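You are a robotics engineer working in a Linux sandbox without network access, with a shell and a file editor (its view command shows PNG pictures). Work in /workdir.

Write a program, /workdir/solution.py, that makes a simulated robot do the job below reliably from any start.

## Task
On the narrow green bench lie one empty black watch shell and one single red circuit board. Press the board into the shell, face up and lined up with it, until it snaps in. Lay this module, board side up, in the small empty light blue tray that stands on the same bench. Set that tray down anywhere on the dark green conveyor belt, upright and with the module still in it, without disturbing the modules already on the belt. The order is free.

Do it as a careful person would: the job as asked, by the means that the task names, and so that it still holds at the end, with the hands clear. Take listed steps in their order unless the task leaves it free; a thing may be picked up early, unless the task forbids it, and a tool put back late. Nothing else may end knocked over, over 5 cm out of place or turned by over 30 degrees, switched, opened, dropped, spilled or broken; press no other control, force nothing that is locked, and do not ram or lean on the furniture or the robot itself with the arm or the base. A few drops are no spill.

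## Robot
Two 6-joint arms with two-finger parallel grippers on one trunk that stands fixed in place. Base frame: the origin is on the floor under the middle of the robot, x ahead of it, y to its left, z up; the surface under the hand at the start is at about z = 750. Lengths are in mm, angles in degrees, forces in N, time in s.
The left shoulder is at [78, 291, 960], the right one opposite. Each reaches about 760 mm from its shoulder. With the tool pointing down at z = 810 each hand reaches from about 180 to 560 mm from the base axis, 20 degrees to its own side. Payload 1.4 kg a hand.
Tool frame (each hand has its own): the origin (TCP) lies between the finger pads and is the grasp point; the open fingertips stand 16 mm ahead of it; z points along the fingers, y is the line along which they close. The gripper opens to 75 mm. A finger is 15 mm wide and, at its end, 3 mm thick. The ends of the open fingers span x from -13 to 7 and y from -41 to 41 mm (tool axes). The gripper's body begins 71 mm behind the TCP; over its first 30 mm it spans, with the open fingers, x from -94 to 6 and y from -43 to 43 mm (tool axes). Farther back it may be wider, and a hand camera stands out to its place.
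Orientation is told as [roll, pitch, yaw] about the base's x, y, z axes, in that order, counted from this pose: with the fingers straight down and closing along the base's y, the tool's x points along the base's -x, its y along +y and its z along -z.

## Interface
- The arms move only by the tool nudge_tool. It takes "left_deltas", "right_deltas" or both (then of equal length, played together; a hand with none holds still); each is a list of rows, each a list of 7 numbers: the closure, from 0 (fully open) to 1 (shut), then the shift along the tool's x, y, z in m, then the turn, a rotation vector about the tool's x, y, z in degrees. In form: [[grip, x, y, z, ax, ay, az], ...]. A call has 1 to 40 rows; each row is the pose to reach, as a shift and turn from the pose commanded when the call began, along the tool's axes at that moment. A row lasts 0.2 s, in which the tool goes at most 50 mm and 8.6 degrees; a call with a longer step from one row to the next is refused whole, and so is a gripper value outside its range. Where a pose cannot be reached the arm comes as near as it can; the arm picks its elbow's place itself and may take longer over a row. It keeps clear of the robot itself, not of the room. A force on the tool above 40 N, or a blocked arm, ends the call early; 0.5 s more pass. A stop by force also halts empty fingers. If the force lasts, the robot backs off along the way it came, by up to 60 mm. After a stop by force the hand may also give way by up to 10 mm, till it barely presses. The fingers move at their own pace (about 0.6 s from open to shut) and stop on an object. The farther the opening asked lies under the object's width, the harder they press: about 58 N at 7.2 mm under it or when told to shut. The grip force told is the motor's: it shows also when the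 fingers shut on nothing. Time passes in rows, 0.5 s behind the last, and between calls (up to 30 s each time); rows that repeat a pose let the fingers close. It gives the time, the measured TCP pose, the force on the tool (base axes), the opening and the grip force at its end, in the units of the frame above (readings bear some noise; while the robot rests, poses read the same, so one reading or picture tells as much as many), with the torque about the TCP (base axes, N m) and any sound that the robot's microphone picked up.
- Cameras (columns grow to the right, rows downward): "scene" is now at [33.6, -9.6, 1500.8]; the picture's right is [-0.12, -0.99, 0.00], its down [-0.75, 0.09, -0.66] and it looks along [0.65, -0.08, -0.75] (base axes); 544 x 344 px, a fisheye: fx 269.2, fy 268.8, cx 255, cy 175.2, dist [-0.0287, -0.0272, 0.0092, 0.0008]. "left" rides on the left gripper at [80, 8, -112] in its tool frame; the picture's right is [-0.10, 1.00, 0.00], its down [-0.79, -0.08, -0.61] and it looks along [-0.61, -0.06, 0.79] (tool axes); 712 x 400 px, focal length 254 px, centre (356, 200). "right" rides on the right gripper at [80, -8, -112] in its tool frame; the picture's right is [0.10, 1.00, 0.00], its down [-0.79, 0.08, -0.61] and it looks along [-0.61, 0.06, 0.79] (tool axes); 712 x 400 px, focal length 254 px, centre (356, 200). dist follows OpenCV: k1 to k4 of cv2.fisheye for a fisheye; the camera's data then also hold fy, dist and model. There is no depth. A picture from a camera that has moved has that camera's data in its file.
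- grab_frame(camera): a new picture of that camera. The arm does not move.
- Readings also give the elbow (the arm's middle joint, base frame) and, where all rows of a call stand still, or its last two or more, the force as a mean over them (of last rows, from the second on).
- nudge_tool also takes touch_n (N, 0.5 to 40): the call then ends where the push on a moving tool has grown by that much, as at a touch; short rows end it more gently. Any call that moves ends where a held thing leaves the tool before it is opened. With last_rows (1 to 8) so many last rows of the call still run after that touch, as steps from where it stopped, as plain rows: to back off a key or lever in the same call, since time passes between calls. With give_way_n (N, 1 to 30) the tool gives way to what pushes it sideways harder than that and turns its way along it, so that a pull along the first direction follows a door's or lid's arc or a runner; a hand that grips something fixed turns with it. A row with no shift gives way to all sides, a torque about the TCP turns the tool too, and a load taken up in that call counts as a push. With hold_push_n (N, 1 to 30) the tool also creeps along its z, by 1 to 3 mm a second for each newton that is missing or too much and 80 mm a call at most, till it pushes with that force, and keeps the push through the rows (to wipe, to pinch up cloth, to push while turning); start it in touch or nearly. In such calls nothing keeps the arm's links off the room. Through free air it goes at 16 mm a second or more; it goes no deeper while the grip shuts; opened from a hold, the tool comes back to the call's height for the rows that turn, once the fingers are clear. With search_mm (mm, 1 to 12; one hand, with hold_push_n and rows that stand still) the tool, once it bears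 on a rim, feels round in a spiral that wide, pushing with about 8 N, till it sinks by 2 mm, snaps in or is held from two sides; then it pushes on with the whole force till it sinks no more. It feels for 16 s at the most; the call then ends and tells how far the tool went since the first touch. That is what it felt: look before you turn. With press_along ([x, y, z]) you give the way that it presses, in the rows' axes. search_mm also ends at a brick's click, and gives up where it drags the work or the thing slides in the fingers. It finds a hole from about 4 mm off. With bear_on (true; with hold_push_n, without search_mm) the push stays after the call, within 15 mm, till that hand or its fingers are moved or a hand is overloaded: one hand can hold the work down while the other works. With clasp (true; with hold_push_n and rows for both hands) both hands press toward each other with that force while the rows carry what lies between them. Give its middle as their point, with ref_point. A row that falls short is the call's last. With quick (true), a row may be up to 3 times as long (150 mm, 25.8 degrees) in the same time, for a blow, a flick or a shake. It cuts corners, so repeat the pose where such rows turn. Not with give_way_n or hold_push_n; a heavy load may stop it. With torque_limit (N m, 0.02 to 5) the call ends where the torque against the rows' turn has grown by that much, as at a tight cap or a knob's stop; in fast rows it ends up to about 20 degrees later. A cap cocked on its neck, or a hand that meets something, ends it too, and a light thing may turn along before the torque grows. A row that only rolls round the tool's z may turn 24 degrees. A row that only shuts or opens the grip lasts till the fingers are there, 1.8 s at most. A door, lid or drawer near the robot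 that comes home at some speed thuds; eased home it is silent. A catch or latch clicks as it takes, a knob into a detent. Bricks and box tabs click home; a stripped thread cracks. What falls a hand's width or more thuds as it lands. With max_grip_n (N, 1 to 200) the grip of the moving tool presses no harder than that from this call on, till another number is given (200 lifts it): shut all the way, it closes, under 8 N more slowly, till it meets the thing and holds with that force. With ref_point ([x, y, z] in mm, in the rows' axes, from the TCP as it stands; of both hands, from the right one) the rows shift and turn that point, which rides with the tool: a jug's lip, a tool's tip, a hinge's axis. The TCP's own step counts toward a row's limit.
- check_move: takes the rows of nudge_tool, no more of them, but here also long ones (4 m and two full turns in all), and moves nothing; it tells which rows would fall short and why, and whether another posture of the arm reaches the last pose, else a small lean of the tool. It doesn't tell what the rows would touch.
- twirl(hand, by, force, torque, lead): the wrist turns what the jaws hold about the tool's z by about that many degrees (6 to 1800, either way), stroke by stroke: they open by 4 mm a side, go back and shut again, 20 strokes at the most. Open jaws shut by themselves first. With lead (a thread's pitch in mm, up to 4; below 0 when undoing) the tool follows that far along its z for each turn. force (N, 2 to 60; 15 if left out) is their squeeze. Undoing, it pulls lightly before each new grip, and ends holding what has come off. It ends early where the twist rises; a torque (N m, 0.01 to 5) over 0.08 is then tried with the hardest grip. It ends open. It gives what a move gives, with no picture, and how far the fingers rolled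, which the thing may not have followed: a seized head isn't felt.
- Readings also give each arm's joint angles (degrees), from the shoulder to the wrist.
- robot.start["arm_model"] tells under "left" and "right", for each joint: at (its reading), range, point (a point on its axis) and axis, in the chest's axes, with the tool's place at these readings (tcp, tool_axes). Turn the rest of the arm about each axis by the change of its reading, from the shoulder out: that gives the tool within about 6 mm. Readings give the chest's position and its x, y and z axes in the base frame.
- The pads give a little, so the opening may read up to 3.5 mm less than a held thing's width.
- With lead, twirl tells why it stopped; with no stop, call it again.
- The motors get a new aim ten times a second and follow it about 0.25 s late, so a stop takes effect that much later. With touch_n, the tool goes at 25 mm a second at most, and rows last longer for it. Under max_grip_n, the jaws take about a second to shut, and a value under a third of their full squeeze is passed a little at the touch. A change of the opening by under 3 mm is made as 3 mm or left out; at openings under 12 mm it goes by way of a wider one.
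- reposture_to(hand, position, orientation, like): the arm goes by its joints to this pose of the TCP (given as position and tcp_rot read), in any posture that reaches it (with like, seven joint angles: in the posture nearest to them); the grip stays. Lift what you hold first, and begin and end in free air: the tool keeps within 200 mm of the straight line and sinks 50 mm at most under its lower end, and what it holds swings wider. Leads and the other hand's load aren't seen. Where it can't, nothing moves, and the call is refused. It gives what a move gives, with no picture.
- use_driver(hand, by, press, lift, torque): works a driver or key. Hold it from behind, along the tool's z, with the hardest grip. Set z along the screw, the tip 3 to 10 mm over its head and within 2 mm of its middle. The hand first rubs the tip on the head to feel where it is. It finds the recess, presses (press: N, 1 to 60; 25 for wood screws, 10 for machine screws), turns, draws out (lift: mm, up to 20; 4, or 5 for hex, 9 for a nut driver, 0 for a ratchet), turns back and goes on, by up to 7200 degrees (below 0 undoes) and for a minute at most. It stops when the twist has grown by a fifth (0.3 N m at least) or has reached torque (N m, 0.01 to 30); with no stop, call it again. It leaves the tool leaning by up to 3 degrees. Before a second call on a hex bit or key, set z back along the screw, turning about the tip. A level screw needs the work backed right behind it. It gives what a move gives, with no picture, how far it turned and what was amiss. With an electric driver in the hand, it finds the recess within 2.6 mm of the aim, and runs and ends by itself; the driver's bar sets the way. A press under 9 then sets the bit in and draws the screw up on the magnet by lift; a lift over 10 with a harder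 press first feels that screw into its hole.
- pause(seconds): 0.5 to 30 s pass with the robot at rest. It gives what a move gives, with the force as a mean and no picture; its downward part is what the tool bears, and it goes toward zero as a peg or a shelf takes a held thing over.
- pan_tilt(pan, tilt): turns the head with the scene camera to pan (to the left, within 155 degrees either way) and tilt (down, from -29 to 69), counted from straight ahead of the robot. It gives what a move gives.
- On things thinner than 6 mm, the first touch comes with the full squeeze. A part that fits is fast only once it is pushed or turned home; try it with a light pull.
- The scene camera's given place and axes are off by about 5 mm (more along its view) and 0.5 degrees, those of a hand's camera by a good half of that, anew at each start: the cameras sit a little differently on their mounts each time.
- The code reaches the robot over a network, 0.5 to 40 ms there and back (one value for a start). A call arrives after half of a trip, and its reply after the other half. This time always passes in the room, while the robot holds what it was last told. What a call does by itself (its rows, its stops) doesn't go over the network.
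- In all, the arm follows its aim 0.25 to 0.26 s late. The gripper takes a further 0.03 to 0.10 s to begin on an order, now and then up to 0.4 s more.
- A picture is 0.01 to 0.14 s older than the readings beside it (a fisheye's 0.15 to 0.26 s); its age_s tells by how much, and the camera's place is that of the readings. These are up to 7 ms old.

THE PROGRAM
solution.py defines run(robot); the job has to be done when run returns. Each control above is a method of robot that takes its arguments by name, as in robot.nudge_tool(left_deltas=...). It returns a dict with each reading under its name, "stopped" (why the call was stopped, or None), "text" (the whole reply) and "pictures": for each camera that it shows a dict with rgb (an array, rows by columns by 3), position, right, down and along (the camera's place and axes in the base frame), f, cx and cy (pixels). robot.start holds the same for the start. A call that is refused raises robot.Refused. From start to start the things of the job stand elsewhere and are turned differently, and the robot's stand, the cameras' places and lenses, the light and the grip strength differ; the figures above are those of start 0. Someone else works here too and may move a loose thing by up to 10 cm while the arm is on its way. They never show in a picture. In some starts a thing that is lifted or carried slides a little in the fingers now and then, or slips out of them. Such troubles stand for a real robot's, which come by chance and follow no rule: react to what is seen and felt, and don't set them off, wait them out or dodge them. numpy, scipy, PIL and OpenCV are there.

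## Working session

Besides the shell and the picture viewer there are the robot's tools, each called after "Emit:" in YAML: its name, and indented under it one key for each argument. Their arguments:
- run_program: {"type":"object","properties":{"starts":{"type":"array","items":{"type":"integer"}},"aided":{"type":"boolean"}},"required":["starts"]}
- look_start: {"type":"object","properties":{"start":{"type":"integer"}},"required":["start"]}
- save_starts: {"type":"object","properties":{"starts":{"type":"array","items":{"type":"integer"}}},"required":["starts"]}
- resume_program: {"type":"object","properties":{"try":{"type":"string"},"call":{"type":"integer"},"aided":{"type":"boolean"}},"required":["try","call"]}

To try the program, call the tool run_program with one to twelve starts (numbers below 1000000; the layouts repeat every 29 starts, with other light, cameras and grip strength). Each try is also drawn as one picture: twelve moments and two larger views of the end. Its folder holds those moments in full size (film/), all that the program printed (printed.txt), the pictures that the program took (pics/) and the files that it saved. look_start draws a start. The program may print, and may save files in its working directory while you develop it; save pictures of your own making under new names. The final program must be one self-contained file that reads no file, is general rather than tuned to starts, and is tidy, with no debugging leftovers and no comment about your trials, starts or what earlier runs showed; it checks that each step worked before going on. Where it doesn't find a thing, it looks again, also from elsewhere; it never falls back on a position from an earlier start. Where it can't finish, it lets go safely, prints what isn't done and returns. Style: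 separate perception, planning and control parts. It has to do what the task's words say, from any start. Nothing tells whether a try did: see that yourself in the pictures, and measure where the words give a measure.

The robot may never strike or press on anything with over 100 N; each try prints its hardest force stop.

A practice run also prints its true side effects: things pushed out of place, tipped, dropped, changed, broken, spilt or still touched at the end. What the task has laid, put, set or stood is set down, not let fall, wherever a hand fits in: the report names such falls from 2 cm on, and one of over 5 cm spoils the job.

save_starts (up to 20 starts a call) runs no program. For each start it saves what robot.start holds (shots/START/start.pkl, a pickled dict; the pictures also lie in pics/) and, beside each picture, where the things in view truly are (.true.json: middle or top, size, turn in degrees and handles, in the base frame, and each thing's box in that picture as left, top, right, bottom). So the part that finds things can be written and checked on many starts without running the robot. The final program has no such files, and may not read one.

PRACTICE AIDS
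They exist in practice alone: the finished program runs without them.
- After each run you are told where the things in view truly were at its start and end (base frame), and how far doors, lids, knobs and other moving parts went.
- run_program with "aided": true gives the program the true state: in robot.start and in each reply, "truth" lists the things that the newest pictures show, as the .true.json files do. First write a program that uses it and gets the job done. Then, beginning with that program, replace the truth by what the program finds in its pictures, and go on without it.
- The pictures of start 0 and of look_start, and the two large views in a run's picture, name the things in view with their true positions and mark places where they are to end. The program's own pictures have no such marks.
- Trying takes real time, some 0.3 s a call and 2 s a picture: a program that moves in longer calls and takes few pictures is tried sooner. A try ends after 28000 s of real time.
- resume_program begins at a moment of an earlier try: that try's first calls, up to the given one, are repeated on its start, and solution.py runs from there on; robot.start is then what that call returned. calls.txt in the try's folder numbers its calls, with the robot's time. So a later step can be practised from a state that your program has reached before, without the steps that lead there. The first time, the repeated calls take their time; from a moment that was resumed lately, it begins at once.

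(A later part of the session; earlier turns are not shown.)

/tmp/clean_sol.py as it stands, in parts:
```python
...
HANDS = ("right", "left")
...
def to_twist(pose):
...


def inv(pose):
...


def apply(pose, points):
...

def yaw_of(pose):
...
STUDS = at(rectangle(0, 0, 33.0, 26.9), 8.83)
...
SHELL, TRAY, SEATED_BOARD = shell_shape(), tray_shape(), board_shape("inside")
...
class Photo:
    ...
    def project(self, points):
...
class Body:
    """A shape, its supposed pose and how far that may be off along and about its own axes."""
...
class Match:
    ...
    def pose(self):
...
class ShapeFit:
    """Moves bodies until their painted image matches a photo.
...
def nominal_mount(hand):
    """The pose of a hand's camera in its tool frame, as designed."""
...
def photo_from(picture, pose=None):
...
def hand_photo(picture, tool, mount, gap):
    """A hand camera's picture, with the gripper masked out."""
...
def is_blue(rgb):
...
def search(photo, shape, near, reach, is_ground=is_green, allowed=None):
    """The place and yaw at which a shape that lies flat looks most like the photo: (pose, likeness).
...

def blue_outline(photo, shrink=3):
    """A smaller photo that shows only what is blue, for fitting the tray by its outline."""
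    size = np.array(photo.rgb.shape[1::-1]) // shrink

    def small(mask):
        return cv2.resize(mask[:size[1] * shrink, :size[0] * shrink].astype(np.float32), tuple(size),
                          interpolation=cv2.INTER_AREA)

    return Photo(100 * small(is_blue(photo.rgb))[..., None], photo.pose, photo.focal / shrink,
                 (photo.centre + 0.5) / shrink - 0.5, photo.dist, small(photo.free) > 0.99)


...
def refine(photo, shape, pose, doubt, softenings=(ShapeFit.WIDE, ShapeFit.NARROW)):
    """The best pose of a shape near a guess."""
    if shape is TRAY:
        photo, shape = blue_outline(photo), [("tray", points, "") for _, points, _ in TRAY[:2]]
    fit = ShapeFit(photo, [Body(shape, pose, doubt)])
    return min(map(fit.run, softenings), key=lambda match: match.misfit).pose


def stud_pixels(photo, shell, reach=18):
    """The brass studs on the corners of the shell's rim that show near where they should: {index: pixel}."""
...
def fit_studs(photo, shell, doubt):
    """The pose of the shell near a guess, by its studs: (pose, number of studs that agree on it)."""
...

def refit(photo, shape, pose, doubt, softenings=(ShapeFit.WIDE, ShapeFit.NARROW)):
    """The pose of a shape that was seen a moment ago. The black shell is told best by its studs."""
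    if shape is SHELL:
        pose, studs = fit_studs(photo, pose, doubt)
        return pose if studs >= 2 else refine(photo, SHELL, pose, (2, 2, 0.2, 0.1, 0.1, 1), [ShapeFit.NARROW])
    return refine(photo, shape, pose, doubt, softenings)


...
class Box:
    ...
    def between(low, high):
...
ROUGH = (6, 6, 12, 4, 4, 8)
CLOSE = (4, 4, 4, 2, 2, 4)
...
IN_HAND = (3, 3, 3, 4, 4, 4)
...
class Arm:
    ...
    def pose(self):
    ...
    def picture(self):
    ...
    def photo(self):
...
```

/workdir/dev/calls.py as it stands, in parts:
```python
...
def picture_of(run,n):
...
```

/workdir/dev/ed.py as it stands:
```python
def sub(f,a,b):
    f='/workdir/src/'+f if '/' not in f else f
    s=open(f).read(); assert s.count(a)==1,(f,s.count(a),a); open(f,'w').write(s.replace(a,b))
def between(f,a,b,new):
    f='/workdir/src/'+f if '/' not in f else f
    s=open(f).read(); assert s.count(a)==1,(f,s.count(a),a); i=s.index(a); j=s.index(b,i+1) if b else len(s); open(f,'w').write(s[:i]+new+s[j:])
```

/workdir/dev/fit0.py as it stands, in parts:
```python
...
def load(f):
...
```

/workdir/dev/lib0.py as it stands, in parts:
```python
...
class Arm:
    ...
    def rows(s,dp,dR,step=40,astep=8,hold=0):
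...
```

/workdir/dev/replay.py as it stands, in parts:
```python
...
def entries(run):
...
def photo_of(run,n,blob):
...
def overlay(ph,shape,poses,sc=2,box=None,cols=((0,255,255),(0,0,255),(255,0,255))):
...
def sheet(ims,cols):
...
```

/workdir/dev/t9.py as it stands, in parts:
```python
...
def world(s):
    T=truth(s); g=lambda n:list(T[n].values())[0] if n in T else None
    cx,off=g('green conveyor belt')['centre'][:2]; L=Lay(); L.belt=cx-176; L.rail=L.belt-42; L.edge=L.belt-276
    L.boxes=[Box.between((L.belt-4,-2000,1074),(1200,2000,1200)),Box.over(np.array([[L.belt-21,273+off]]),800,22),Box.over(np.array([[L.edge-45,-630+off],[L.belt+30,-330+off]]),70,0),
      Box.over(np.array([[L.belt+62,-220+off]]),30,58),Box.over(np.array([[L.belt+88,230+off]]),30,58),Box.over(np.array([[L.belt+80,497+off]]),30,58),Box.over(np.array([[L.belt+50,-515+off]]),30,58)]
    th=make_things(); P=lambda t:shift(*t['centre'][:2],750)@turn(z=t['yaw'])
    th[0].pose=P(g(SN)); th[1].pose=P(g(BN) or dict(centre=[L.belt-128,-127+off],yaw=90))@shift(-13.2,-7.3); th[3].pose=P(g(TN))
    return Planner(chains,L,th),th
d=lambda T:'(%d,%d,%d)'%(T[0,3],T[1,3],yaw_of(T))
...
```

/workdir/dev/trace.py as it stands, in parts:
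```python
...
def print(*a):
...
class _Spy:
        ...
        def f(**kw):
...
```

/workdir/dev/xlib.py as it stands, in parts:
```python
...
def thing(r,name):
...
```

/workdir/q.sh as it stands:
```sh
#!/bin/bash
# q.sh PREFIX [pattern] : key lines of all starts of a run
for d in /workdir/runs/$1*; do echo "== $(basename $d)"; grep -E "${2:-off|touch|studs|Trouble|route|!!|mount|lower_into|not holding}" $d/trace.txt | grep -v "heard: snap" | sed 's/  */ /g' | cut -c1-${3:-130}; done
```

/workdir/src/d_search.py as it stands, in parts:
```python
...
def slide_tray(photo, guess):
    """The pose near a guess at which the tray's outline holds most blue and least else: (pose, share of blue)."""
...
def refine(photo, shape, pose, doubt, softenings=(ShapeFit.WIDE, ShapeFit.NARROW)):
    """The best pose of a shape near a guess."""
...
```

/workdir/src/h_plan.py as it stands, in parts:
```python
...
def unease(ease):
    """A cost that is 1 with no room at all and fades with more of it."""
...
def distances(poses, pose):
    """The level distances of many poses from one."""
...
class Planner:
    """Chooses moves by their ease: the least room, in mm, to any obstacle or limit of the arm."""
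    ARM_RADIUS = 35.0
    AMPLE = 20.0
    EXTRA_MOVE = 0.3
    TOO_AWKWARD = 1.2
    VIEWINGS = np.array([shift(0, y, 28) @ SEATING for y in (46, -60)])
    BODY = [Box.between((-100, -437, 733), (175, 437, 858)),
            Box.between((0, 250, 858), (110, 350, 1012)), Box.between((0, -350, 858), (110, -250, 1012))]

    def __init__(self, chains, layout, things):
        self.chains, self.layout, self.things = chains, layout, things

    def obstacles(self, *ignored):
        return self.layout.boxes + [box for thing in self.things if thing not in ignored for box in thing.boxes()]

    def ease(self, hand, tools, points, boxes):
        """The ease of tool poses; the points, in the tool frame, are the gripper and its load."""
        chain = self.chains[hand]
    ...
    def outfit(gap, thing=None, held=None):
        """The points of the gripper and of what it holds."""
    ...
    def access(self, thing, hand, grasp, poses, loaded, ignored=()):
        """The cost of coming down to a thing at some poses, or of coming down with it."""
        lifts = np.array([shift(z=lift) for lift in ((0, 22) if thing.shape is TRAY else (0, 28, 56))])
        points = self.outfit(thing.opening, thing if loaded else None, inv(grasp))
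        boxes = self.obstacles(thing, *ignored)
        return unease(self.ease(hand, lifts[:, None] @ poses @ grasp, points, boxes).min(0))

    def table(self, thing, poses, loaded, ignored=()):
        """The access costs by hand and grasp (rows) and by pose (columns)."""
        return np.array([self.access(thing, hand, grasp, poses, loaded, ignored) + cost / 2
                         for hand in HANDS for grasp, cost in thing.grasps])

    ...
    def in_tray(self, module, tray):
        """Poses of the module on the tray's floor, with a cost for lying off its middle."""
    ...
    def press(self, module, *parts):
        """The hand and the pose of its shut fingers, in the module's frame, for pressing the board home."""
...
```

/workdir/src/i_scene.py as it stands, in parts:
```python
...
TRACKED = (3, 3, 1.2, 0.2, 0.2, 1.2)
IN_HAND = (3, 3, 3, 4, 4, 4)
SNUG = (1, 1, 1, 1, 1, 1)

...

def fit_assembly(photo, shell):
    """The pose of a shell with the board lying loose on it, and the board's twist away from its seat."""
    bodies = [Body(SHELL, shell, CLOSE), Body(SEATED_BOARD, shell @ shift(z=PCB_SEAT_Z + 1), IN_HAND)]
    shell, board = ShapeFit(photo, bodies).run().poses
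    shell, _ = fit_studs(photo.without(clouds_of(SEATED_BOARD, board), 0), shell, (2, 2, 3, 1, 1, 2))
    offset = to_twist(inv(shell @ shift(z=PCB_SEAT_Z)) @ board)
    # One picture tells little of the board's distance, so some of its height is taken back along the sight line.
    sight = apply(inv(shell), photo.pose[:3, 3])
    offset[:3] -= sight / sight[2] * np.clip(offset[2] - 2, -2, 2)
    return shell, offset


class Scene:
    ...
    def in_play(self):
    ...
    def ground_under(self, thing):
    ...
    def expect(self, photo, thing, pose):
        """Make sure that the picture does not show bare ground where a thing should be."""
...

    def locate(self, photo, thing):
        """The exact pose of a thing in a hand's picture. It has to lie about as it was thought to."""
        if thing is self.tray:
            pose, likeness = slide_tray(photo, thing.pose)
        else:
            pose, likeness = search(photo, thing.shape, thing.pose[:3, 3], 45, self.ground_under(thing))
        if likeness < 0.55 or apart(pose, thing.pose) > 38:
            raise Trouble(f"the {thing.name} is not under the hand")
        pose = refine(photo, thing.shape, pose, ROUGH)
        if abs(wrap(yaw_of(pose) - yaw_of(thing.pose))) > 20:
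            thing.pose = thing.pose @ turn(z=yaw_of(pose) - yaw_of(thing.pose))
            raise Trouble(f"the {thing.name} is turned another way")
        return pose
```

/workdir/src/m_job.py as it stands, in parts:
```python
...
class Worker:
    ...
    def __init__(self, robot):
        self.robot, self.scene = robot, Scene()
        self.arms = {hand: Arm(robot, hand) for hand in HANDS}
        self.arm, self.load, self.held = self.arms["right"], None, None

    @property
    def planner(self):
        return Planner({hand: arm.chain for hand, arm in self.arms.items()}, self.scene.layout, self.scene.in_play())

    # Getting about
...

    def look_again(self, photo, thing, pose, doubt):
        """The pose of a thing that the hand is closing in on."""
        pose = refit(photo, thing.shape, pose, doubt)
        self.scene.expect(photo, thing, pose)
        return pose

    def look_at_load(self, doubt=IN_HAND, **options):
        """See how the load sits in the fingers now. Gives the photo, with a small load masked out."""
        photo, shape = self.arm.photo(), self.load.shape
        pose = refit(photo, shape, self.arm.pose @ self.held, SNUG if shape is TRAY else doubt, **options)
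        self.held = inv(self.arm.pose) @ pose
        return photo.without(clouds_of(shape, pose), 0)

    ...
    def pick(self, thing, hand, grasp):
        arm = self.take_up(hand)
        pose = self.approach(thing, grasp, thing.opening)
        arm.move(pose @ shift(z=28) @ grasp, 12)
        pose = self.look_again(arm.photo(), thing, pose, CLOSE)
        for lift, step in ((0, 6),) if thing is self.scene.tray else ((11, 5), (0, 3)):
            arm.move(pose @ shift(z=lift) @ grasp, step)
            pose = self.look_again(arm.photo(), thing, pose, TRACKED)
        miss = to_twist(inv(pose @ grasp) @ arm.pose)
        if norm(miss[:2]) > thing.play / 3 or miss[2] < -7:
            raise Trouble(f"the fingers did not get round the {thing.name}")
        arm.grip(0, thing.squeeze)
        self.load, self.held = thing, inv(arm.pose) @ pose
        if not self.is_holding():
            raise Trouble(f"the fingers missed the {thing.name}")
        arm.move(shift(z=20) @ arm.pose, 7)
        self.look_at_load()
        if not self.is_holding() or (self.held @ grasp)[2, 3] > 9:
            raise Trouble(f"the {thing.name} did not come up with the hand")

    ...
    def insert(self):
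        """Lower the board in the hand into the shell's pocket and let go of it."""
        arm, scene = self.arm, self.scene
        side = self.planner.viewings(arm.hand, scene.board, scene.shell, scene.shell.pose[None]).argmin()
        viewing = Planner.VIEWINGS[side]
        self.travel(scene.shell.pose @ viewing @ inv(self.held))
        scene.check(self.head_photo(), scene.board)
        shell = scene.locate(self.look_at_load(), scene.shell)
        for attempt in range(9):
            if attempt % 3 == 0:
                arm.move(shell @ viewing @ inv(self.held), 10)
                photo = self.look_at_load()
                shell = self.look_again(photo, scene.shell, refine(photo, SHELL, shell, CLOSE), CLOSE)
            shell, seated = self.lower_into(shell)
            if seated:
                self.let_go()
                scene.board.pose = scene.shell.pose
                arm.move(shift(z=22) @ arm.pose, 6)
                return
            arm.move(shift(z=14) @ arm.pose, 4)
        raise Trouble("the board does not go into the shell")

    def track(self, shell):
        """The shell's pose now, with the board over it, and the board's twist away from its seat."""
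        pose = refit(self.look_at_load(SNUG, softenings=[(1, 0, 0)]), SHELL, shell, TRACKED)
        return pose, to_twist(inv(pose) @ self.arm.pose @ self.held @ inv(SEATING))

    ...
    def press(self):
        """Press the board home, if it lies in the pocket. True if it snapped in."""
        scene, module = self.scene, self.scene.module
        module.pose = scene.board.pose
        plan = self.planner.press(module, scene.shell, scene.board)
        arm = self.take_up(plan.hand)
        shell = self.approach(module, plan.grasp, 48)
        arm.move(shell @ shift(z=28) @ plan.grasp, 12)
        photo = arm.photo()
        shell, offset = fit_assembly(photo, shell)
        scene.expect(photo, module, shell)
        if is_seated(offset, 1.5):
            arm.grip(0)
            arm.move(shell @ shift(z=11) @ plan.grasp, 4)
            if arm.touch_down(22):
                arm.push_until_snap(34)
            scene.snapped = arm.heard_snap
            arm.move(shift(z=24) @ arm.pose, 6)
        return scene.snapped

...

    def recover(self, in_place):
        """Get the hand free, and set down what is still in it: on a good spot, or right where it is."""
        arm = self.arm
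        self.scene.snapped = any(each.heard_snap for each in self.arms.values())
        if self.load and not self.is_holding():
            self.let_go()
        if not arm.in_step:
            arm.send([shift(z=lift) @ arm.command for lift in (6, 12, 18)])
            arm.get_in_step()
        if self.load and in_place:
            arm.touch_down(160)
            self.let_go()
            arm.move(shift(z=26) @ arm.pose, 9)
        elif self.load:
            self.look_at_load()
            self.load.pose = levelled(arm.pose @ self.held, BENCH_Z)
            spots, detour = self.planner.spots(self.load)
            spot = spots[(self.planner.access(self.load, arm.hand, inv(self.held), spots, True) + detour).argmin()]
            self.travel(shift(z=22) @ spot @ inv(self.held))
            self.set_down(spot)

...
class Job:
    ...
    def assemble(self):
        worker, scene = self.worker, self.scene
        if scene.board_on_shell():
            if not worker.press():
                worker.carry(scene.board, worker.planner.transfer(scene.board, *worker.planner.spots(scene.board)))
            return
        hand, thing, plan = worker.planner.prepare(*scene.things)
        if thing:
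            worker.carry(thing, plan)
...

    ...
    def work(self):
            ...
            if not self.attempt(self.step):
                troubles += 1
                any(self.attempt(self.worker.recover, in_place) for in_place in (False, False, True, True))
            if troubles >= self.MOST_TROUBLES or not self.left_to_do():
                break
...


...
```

View /workdir/pics/o.png

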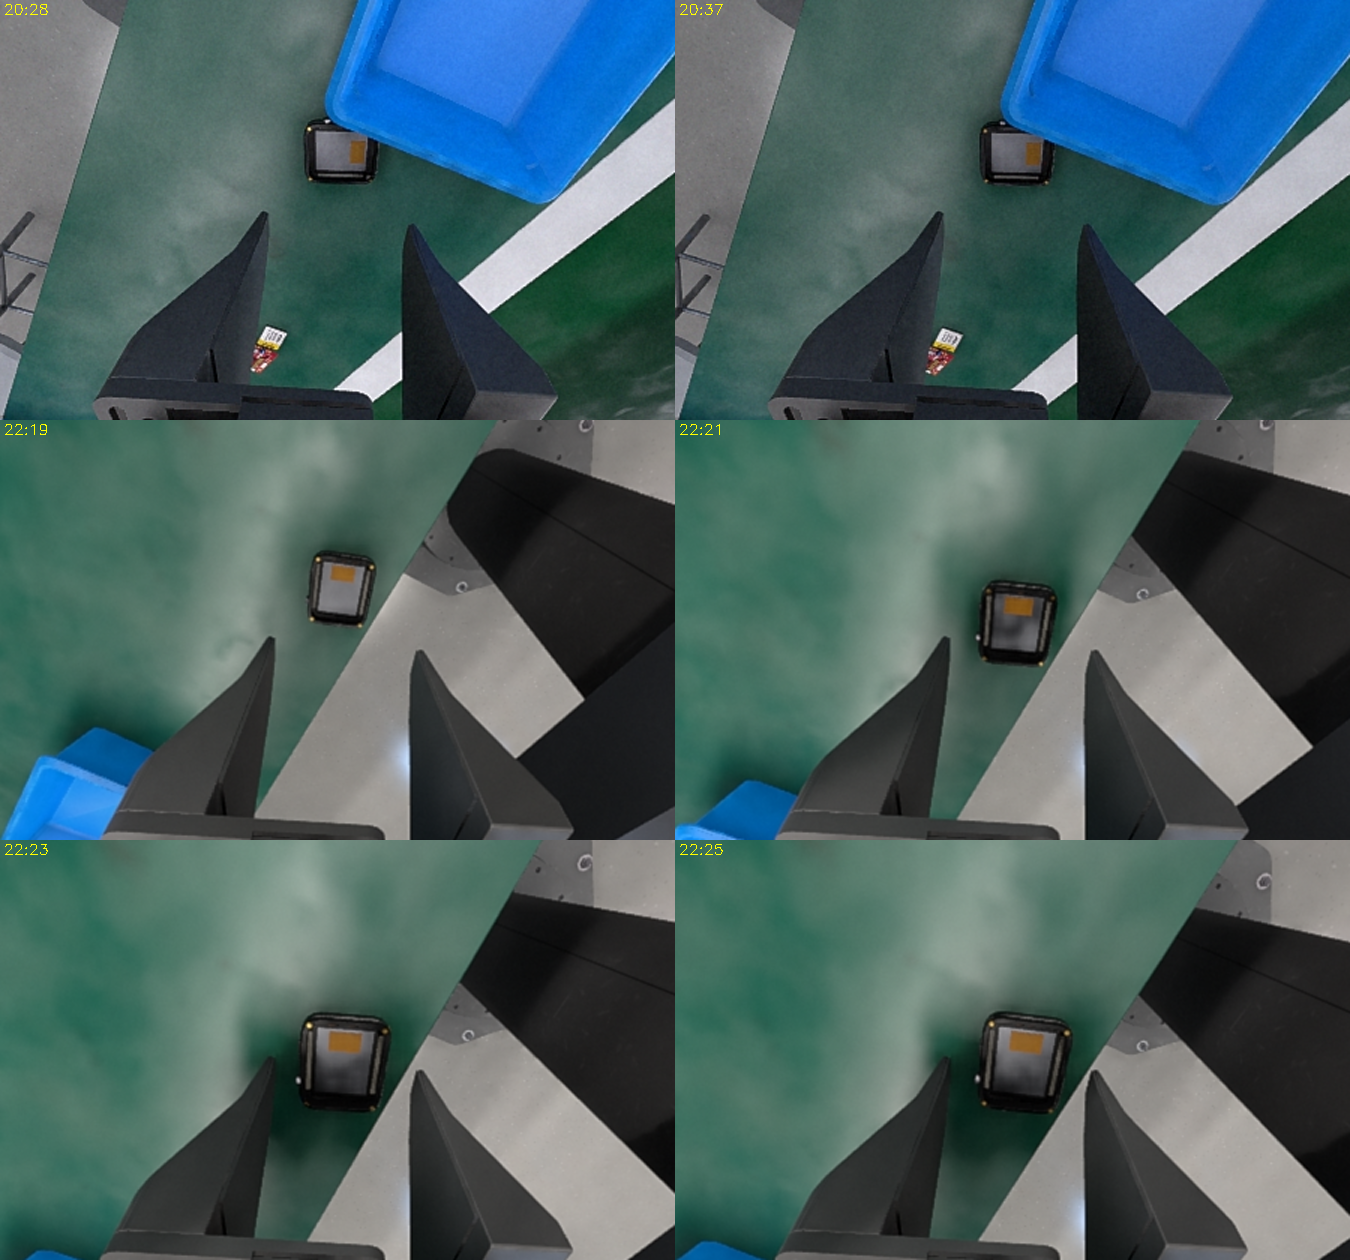

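```bash
cd /workdir/dev; cat > t24.py <<'EOF'
from replay import *
ims=[]; rows=[]
for run in sorted(glob.glob('/workdir/runs/022_*')):
  run=run.split('/')[-1]
  for n,name,blob,prior,res,doubt in entries(run):
    if name=='studs' and doubt in (CLOSE,IN_HAND) or (name=='studs' and n<30):
        ph=photo_of(run,n,blob); f=stud_pixels(ph,prior); _,k=fit_studs(ph,prior,doubt); mv=to_twist(inv(prior)@res)
        rows.append('%s:%d %d/%d %s'%(run[9:],n,k,len(f),mv.round(0).astype(int)))
        if (k<len(f) or k<3 or abs(mv[2])>3) and len(f):
            c=ph.project(prior[:3,3]).astype(int); x0,y0=c[0]-50,c[1]-50; im=overlay(ph,SHELL,[],3)
            for p in ph.project(apply(prior,STUDS)): cv2.circle(im,tuple(((p+.5)*3).astype(int)),3,(255,255,0),1)
            for p in f.values(): cv2.circle(im,tuple(((p+.5)*3).astype(int)),9,(0,0,255),1)
            im=im[y0*3:y0*3+300,x0*3:x0*3+300].copy(); cv2.putText(im,rows[-1],(2,12),0,.42,(0,255,255)); ims.append(im)
print('; '.join(rows)); sheet(ims[:15],5); print(len(ims))
EOF
OMP_NUM_THREADS=1 python3 t24.py | sed 's/  */ /g'
```

```text
13:33 4/4 [ 0 0 0 0 -1 0]; 15:32 4/4 [ 0 0 -1 1 -1 0]; 16:20 0/0 [0 0 0 0 0 0]; 16:37 3/3 [ 0 0 0 -1 1 0]; 16:44 3/3 [-1 -3 -3 -3 2 -1]; 16:48 3/3 [0 3 4 2 0 0]; 16:83 4/4 [ 0 0 -1 1 0 0]; 18:31 4/4 [0 0 0 1 0 0]; 19:19 4/4 [ 0 -1 0 2 1 1]; 19:21 4/4 [-1 1 4 0 0 0]; 19:23 2/4 [-2 0 -2 0 0 0]; 19:26 3/4 [-1 2 1 -1 -1 1]; 19:29 3/3 [ 0 0 0 2 -4 1]; 19:69 4/4 [0 0 0 1 0 0]; 20:19 0/0 [0 0 0 0 0 0]; 21:19 3/3 [ 2 -1 0 -1 0 0]; 21:21 2/3 [ 2 -2 -1 0 0 3]; 21:23 1/3 [2 1 0 0 0 0]; 21:26 2/2 [-2 0 -2 -1 1 3]; 21:30 1/1 [ 3 2 -1 -1 0 -2]; 21:57 4/4 [2 0 1 0 0 0]; 21:64 3/3 [-8 -4 1 -1 1 -1]; 21:67 2/2 [ 0 0 -1 2 0 0]; 21:99 4/4 [0 0 0 0 0 0]; 22:21 3/4 [ 6 -1 -9 0 4 -1]; 22:23 2/3 [0 2 2 0 0 2]; 22:25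 1/4 [0 0 0 0 0 0]; 22:36 3/4 [1 0 2 1 0 0]; 22:43 1/2 [1 0 0 0 0 0]; 22:46 3/3 [0 2 0 5 0 4]; 22:77 4/4 [ 0 1 -1 1 0 0]; 24:20 4/4 [ 3 -2 1 0 -2 -1]; 24:22 3/3 [1 0 1 0 0 0]; 24:24 2/2 [ 0 1 -1 0 0 0]; 24:27 1/1 [-1 0 0 0 0 -1]; 24:30 2/2 [ 0 -1 1 0 1 -1]; 24:61 4/4 [ 0 0 -1 1 0 0]; 25:32 4/4 [ 0 0 0 -1 0 0]; 26:31 4/4 [0 0 0 0 1 0]; 27:20 4/4 [ 0 -2 1 1 0 0]; 27:22 3/4 [1 0 0 0 0 0]; 27:24 4/4 [ 1 -1 0 0 0 0]; 27:27 2/2 [ 0 1 -1 -1 -1 0]; 27:30 3/3 [ 0 0 0 1 -1 0]; 27:60 4/4 [ 0 0 0 -1 -1 0]
20
```

View /workdir/pics/o.png

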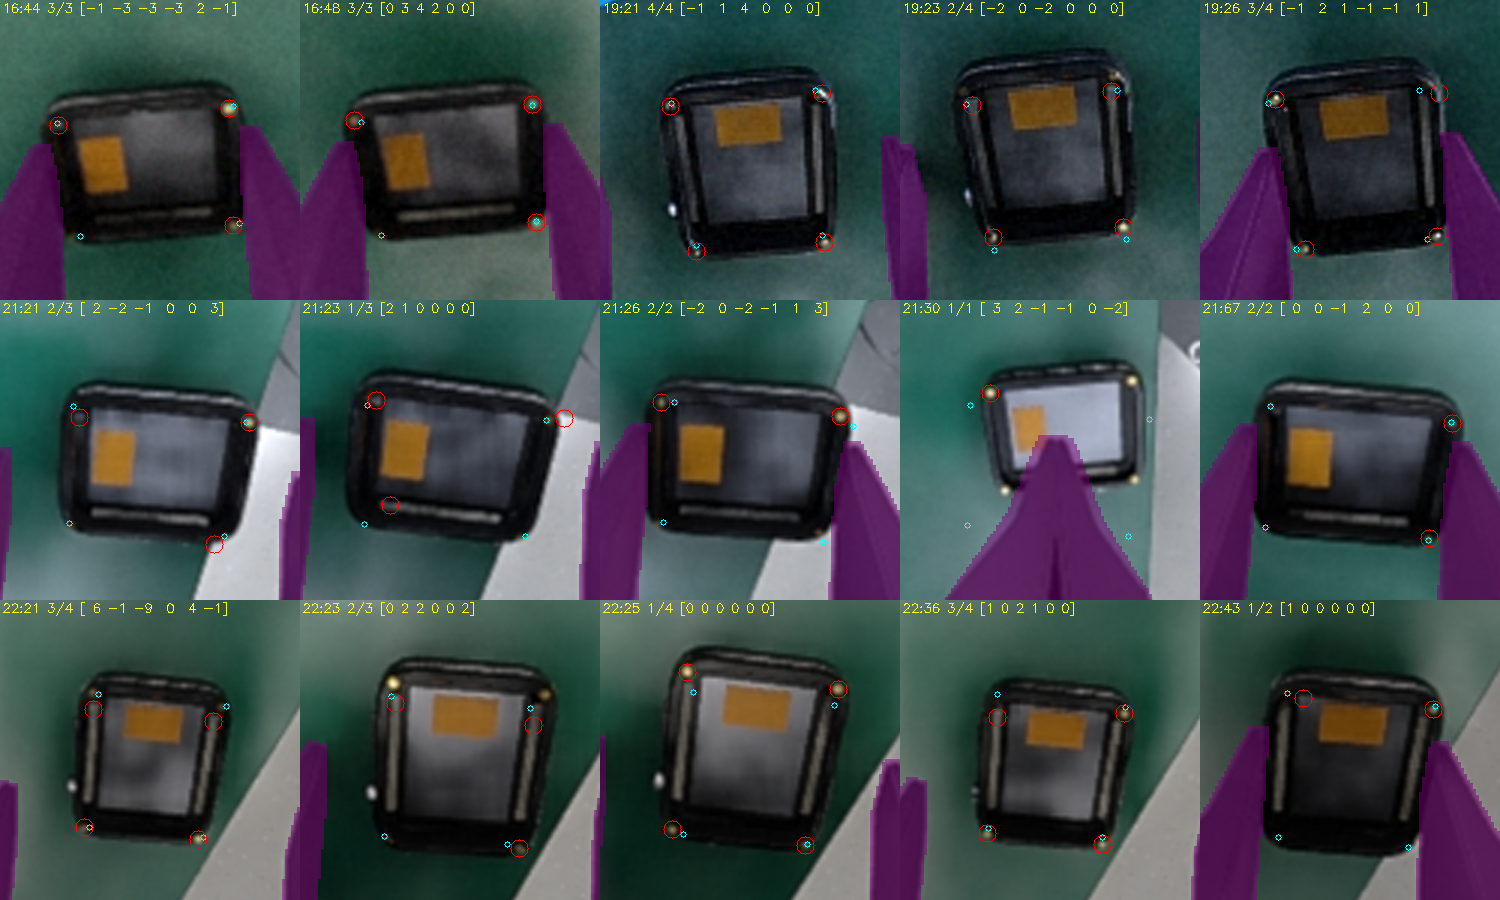

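```bash
cd /workdir; cat > /tmp/e5.py <<'EOF'
exec(open('/workdir/dev/ed.py').read())
between('d_search.py','\n\ndef refit(',None,'')
sub('d_search.py','''    """The best pose of a shape near a guess."""
''','''    """The best pose of a shape near a guess. The black shell shows its tilt poorly, so that is left as it is."""
    if shape is SHELL:
        doubt = np.minimum(doubt, (9, 9, 9, 0.15, 0.15, 9))
''')
sub('d_search.py','def blue_outline(','''def without_blue(photo):
    """The same photo with the tray and the bins masked out."""
    blue = cv2.morphologyEx(is_blue(photo.rgb).astype(np.uint8), cv2.MORPH_OPEN, np.ones((19, 19)))
    return replace(photo, free=photo.free & (cv2.dilate(blue, np.ones((9, 9))) == 0))


def blue_outline(''')
EOF
python3 /tmp/e5.py; cd dev; cat > t25.py <<'EOF'
from replay import *
import clean_sol as C
def rf(ph,pose,doubt):
    fit=ShapeFit(ph,[Body(SHELL,pose,doubt)]); return min(map(fit.run,(ShapeFit.WIDE,ShapeFit.NARROW)),key=lambda m:m.misfit).pose
ims=[]
for run in ('021_start12','021_start0','021_start7','022_start19','022_start21','022_start22','022_start16'):
  E=list(entries(run)); out=run; P=None; last=-9; done=set()
  for n,name,blob,prior,res,doubt in E:
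    if name in('shell','studs') and n<50 and n not in done:
        done.add(n); ph=photo_of(run,n,blob)
        if doubt==ROUGH: P=res; k=0; out+='\n   new'; continue
        if P is None: continue
        k+=1
        if k>3: P=None; continue
        Q=rf(ph,P,(4,4,2,.15,.15,4) if k==1 else (3,3,1.2,.15,.15,1.2)); out+=' %d%s'%(n,to_twist(inv(P)@Q)[[0,1,2,5]].round(1)); P=Q
        if k==3: c=ph.project(P[:3,3]).astype(int); ims.append(overlay(ph,SHELL,[P],3,(c[0]-50,c[1]-50,c[0]+50,c[1]+50)))
  print(out)
for n in (28,37,46):
    import json; f=picture_of('022_start20',n); pic=json.load(open(f[:-4]+'.json')); pic['rgb']=cv2.imread(f)[...,::-1].copy(); ph=photo_from(pic)
    ph=hand_photo(pic,ph.pose@inv(nominal_mount('right')),nominal_mount('right'),54)
    w=without_blue(ph); r=search(w,SHELL,np.array([328.7,36.8,750]),45); print(n,r[0][:2,3],yaw_of(r[0]),r[1])
P=rf(w,r[0],ROUGH);c=ph.project(P[:3,3]).astype(int); ims.append(overlay(w,SHELL,[P],3,(c[0]-50,c[1]-50,c[0]+50,c[1]+50)))
sheet(ims,5)
EOF
OMP_NUM_THREADS=1 python3 t25.py | sed 's/  */ /g'
```

```text
021_start12
 new 19[-1. -0.4 -1.3 0.7] 21[-3.1 1. -5. 1.5] 23[ 2.9 0.7 5.3 -1.9]
021_start0
 new 20[-2.1 -1.8 -0.4 0.3] 22[-0.1 0.3 0.7 0.1] 24[-0.7 0.6 0.5 -0.2]
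021_start7
 new 19[ 1.7 4.2 -6.2 -5. ] 21[ 0.6 4.5 -1.7 0.5] 23[ 0.6 4.2 -1.9 0.6]
 new 32[ 0.5 -1.1 1. 0.1] 34[ 0.4 0.1 0.1 -0.1] 36[ 1.4 0.3 -1.4 -0.1]
022_start19
 new 19[ 0.9 -1.6 -0.2 0.3] 21[-0.5 0.3 3. -0.2] 23[-2.5 -0.2 -1. 0.2]
022_start21
 new 19[ 1.8 -1.2 -0.6 -0.8] 21[0.5 0.6 0.8 0.8] 23[ 0.7 -0. 0.2 0.3]
022_start22
 new 21[ 0.2 -1.2 0.3 -0.3] 23[-0.3 0.9 1.4 0.1] 25[ 0.5 -0.9 -1. -0.1]
 new 36[ 1. -0.1 1. -0.1] 38[-1.3 -1.8 0.8 -0.3] 40[-0.5 0. -0.7 0.1]
022_start16
 new 20[-5.2 -0.1 -4.5 0.4]
 new 37[ 0.3 0.2 -0.1 0.1] 39[-0.1 -0.1 0.5 0.1] 41[-0.5 0.1 -0.7 0.2]
28 [325.47 40.8 ] -150.0 0.8773849010467529
37 [324.66 40.8 ] -150.0 0.8584297895431519
46 [326.27 40.8 ] -150.0 0.8428887128829956
```

View /workdir/pics/o.png

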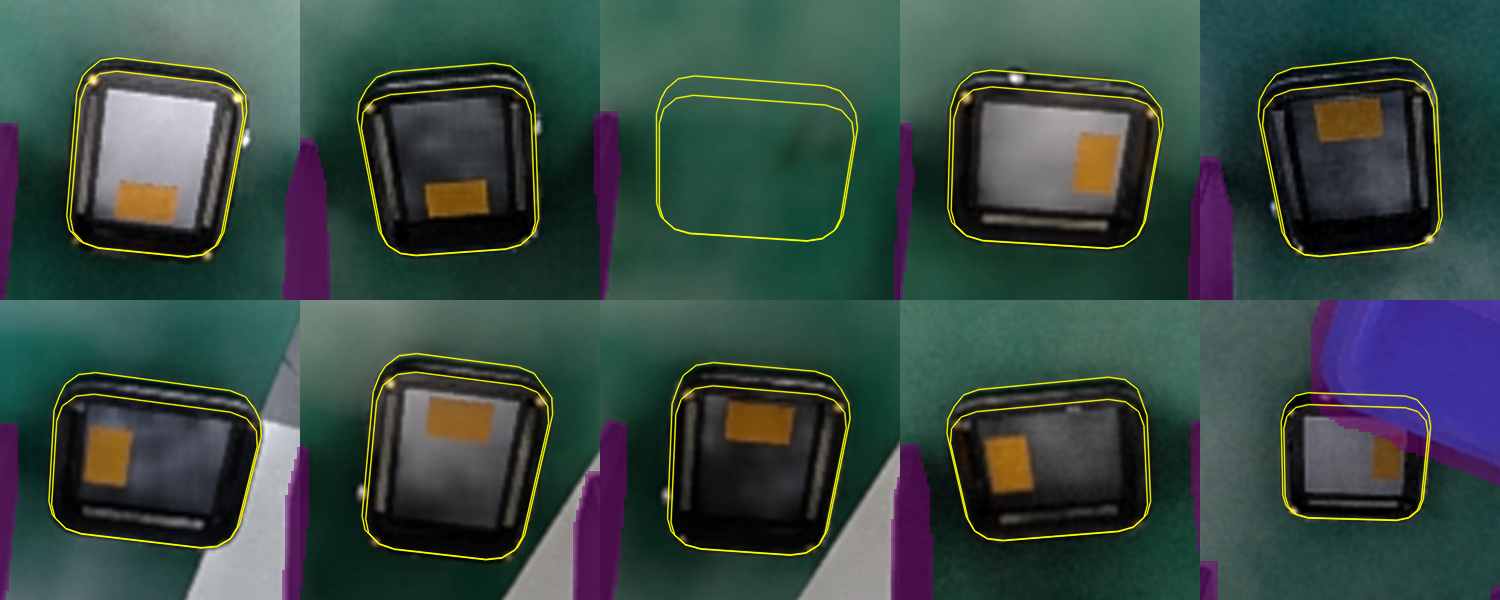

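```bash
cd /workdir; cat > /tmp/e6.py <<'EOF'
exec(open('/workdir/dev/ed.py').read())
sub('d_search.py','''    """The best pose of a shape near a guess. The black shell shows its tilt poorly, so that is left as it is."""
    if shape is SHELL:
        doubt = np.minimum(doubt, (9, 9, 9, 0.15, 0.15, 9))
''','''    """The best pose of a shape near a guess."""
''')
sub('i_scene.py','IN_HAND = (3, 3, 3, 4, 4, 4)\n','FLAT = (3, 3, 0.8, 0.15, 0.15, 3)\nIN_HAND = (3, 3, 3, 4, 4, 4)\n')
sub('i_scene.py','def fit_assembly(','''def fit_rim(photo, shell):
    """The exact pose of the shell under the board: by its studs or, if too few of them shine, by its outline."""
    pose, studs = fit_studs(photo, shell, TRACKED)
    return pose if studs >= 2 else refine(photo, SHELL, pose, (2, 2, 0.2, 0.1, 0.1, 1), [ShapeFit.NARROW])


def fit_assembly(''')
between('i_scene.py','    def locate(','        if likeness < 0.55','''    def view_of(self, photo, thing):
        """A hand's picture without the tray, which may hide some of a thing that lies beside it."""
        return photo if thing is self.tray or self.in_tray(thing) else without_blue(photo)

    def follow(self, photo, thing, pose, doubt):
        """The pose of a thing that was seen a moment ago. The black shell shows little of its tilt and distance."""
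        pose = refine(self.view_of(photo, thing), thing.shape, pose, FLAT if thing is self.shell else doubt)
        self.expect(photo, thing, pose)
        return pose

    def locate(self, photo, thing):
        """The exact pose of a thing in a hand's picture. It has to lie about as it was thought to."""
        photo = self.view_of(photo, thing)
        if thing is self.tray:
            pose, likeness = slide_tray(photo, thing.pose)
        else:
            pose, likeness = search(photo, thing.shape, thing.pose[:3, 3], 45, self.ground_under(thing))
''')
between('m_job.py','    def look_again(','        self.held = inv(self.arm.pose) @ pose\n        return photo','''    def look_at_load(self, doubt=IN_HAND, **options):
        """See how the load sits in the fingers now. Gives the photo, with a small load masked out."""
        photo, shape = self.arm.photo(), self.load.shape
        doubt = {self.scene.tray: SNUG, self.scene.shell: FLAT}.get(self.load, doubt)
        pose = refine(photo, shape, self.arm.pose @ self.held, doubt, **options)
''')
s=open('/workdir/src/m_job.py').read().replace('self.look_again(','self.scene.follow('); open('/workdir/src/m_job.py','w').write(s)
sub('m_job.py','''                photo = self.look_at_load()
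                shell = self.scene.follow(photo, scene.shell, refine(photo, SHELL, shell, CLOSE), CLOSE)
''','''                photo = scene.view_of(self.look_at_load(), scene.shell)
                shell, _ = fit_studs(photo, refine(photo, SHELL, shell, CLOSE), CLOSE)
                scene.expect(photo, scene.shell, shell)
''')
sub('m_job.py','pose = refit(self.look_at_load(SNUG, softenings=[(1, 0, 0)]), SHELL, shell, TRACKED)','pose = fit_rim(self.look_at_load(SNUG, softenings=[(1, 0, 0)]), shell)')
sub('m_job.py','''        photo = arm.photo()
        shell, offset = fit_assembly''','''        photo = scene.view_of(arm.photo(), module)
        shell, offset = fit_assembly''')
# mishaps and sight lines
sub('h_plan.py','''    def __init__(self, chains, layout, things):
        self.chains, self.layout, self.things = chains, layout, things
''','''    SIGHT_LINE = np.array([(34, -10, -32), (34, 10, -32)])

    def __init__(self, chains, layout, things, mishaps):
        """The mishaps are, for each hand, the tool poses at which something has gone wrong."""
        self.chains, self.layout, self.things, self.mishaps = chains, layout, things, mishaps
''')
sub('h_plan.py','''(110, -250, 1012))]

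    SIGHT''','''(110, -250, 1012))]
    SIGHT''')
between('h_plan.py','        points = self.outfit(thing.opening','    def table(','''        points = np.vstack([self.outfit(thing.opening, thing if loaded else None, inv(grasp)), self.SIGHT_LINE])
        tools, boxes = poses @ grasp, self.obstacles(thing, *ignored)
        tries = sum((distances(tools, tool) < 30) & (tools[:, :3, 0] @ tool[:3, 0] > 0.9)
                    for tool in self.mishaps[hand])
        return unease(self.ease(hand, lifts[:, None] @ tools, points, boxes).min(0)) + 0.15 * tries ** 2

''')
sub('m_job.py','''        return Planner({hand: arm.chain for hand, arm in self.arms.items()}, self.scene.layout, self.scene.in_play())
''','''        chains = {hand: arm.chain for hand, arm in self.arms.items()}
        return Planner(chains, self.scene.layout, self.scene.in_play(), self.mishaps)
''')
sub('m_job.py','''self.arms["right"], None, None
''','''self.arms["right"], None, None
        self.mishaps = {hand: [] for hand in HANDS}
''')
sub('m_job.py','''    def recover(self, in_place)''','''    def note_mishap(self):
        self.mishaps[self.arm.hand].append(self.arm.pose)

    def recover(self, in_place)''')
sub('m_job.py','''                troubles += 1
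''','''                troubles += 1
                self.worker.note_mishap()
''')
sub('m_job.py','''            if not worker.press():
''','''            if not worker.press():
                worker.note_mishap()
''')
sub('/workdir/dev/t9.py','Planner(chains,L,th)','Planner(chains,L,th,{h:[] for h in HANDS})')
EOF
python3 /tmp/e6.py && ./mk.sh; sed -n '189,193p' runs/022_start22/calls.txt | cut -c1-400; cd dev; export OMP_NUM_THREADS=1; cp /tmp/p0.txt /tmp/p0_old.txt; timeout 560 python3 t23.py 0 1 > /tmp/p0.txt; diff /tmp/p0_old.txt /tmp/p0.txt | grep '^>' | cut -c1-300
```

```text
189 216.4 s nudge_tool
190 217.6 s nudge_tool
191 222.6 s nudge_tool
192 223.8 s nudge_tool
193 224.5 s reposture_to
```

```bash
cd /workdir; ./q.sh 022 "release|touch|!!" 150 | sed 's/ray\[\([^]]*\)\]/r[\1]/' | grep -vE "release board" | awk '/^touch|^ touch/{t=$3; next} {print t, $0; t=""}' | cut -c1-130; for d in runs/022_*; do echo -n "$(basename $d | cut -c10-):$(grep -c lower_into $d/trace.txt)/$(grep -c '>> .* press' $d/trace.txt) "; done; grep -h -A1 -E "studs" runs/022_*/trace.txt | grep " off" | cut -c1-70
```

```text
 == 022_start13
14.6  release module ule[331, -58, 755]/30/1 r[439, 213, 774]/100/0 ard[339, -45, 757]/31/1
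10.5  release module ule[430, 230, 759]/-81/2 r[439, 213, 774]/100/0 ard[439, 219, 761]/-80/2
1.1  release tray ule[631, 75, 761]/-103/5 r[632, 55, 776]/78/5 ard[636, 60, 763]/-102/5
 == 022_start15
13.0  release module ule[335, -71, 756]/33/3 r[415, 105, 774]/162/0 ard[342, -58, 758]/33/3
  !! 135 nudge_tool ['stopped in row 7 (left hand): the held thing left the tool; the commanded pose is now the measured one']
  release module ule[334, -17, 755]/20/0 r[415, 105, 774]/162/0 ard[344, -6, 757]/21/0
6.6  release module ule[428, 106, 761]/162/4 r[415, 105, 774]/162/0 ard[413, 103, 763]/162/4
5.5  release tray ule[643, -41, 755]/104/0 r[635, -30, 770]/102/0 ard[632, -30, 757]/104/0
 == 022_start16
12.2  release shell ule[323, 30, 755]/-33/1 r[409, 246, 774]/63/0 ard[413, -127, 754]/90/2
11.8  release module ule[414, 270, 759]/-117/1 r[409, 246, 774]/63/0 ard[415, 255, 761]/-116/1
1.2  release tray ule[627, 84, 757]/-106/2 r[629, 58, 773]/78/2 ard[631, 69, 760]/-105/2
 == 022_start18
13.9  release module ule[274, -90, 756]/31/4 r[297, 176, 774]/77/0 ard[282, -77, 757]/28/4
11.0  release module ule[295, 202, 759]/-103/1 r[297, 176, 774]/77/0 ard[299, 187, 761]/-105/2
16.2  release tray ule[586, -53, 755]/80/0 r[571, 5, 770]/-100/0 ard[581, -38, 757]/78/0
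 == 022_start19
11.8  release shell ule[328, 40, 756]/-32/4 r[419, 184, 774]/98/0 ard[412, -77, 754]/90/2
8.0  !! 133 nudge_tool ['stopped in row 4 (left hand): the held thing left the tool; the commanded pose is now the measured one']
  release module ule[332, 53, 755]/-35/0 r[419, 184, 774]/98/0 ard[348, 52, 757]/-34/0
5.6  release module ule[406, 209, 761]/-84/8 r[419, 184, 774]/98/0 ard[416, 197, 762]/-82/8
2.6  release tray ule[675, 123, 755]/-133/1 r[664, 95, 771]/49/1 ard[672, 108, 758]/-132/1
 == 022_start20
 == 022_start21
  !! 27 nudge_tool ['stopped in row 5 (right hand): the held thing left the tool; the commanded pose is now the measured one']
17.9  release shell ule[288, -93, 755]/-177/0 r[346, 104, 774]/-76/0 ard[412, -177, 754]/90/2
15.4  release shell ule[326, -159, 755]/120/1 r[346, 104, 774]/-76/0 ard[412, -177, 754]/90/2
1.3  release module ule[338, 107, 761]/-75/4 r[346, 104, 774]/-76/0 ard[348, 95, 762]/-76/4
4.6  release tray ule[665, -141, 755]/-179/0 r[649, -152, 770]/-180/0 ard[652, -149, 757]/-180/0
 == 022_start22
11.8  release shell ule[325, -29, 756]/27/6 r[373, 301, 774]/78/0 ard[413, -77, 754]/90/2
9.8  release module ule[369, 327, 759]/-103/1 r[373, 301, 774]/78/0 ard[374, 313, 761]/-102/1
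1.0  release tray ule[630, 122, 755]/-102/0 r[639, 96, 770]/83/0 ard[635, 107, 757]/-101/0
  !! 191 nudge_tool ["left hand out of reach, approached as far as the arm can: row 20 (row 20: the arm would meet the robot's bod
 == 022_start24
14.8  release shell ule[326, -56, 756]/32/3 r[431, 156, 774]/-91/0 ard[413, -127, 754]/90/2
8.3  release module ule[422, 180, 759]/-91/0 r[431, 156, 774]/-91/0 ard[430, 167, 761]/-91/0
0.2  release tray ule[626, 89, 756]/-98/2 r[632, 64, 772]/-97/2 ard[632, 75, 758]/-98/2
 == 022_start25
11.0  release module ule[382, 81, 759]/-139/1 r[386, 74, 774]/-154/0 ard[377, 66, 761]/-139/1
17.9  release tray ule[618, 59, 758]/-85/6 r[625, 59, 774]/-100/6 ard[626, 47, 761]/-85/6
 == 022_start26
10.2  release module ule[392, 275, 760]/-129/4 r[382, 251, 774]/50/0 ard[389, 260, 761]/-130/4
4.1  release tray ule[622, 88, 756]/-101/2 r[626, 62, 772]/79/2 ard[627, 73, 758]/-102/2
 == 022_start27
12.4  release shell ule[315, -56, 755]/59/2 r[347, 170, 774]/-22/0 ard[362, -177, 754]/90/2
6.0  release module ule[361, 170, 761]/159/4 r[347, 170, 774]/-22/0 ard[345, 167, 762]/160/4
4.8  release tray ule[615, -98, 757]/122/3 r[604, -89, 772]/-60/3 ard[602, -91, 759]/122/3
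13:1/1 15:1/1 16:1/1 18:1/1 19:1/1 20:0/0 21:1/1 22:1/1 24:2/1 25:1/1 26:1/1 27:1/1       off 61 [ 0.11 -0.1   2.   -1.34 -0.12  0.64] n2 up4.7
      off 65 [-0.11  0.16  2.    0.07  0.67  0.05] n1 up-4.6
      off 126 [-0.15  0.13  2.    0.24  1.09  1.05] n3 up5.9
      off 70 [-0.21  0.25  2.    0.59 -0.32 -3.02] n4 up3.0
      off 98 [ 0.1   0.28  2.    1.09 -0.07  2.36] n2 up4.4
      off 130 [-0.36 -0.11  2.    1.25 -1.13 -1.36] n3 up3.2
      off 106 [-0.27  0.16  2.    1.35  1.74  0.62] n2 up5.5
      off 113 [ 0.04 -0.05  2.    1.16  1.61  0.38] n1 up4.3
      off 67 [-0.4  -0.03  2.    0.83  0.92 -0.32] n3 up4.6
      off 56 [ 0.69  0.15  2.   -0.41  0.75 -0.33] n3 up5.9
      off 85 [ 0.09 -0.21  2.    1.36  0.13 -0.29] n3 up4.8
```

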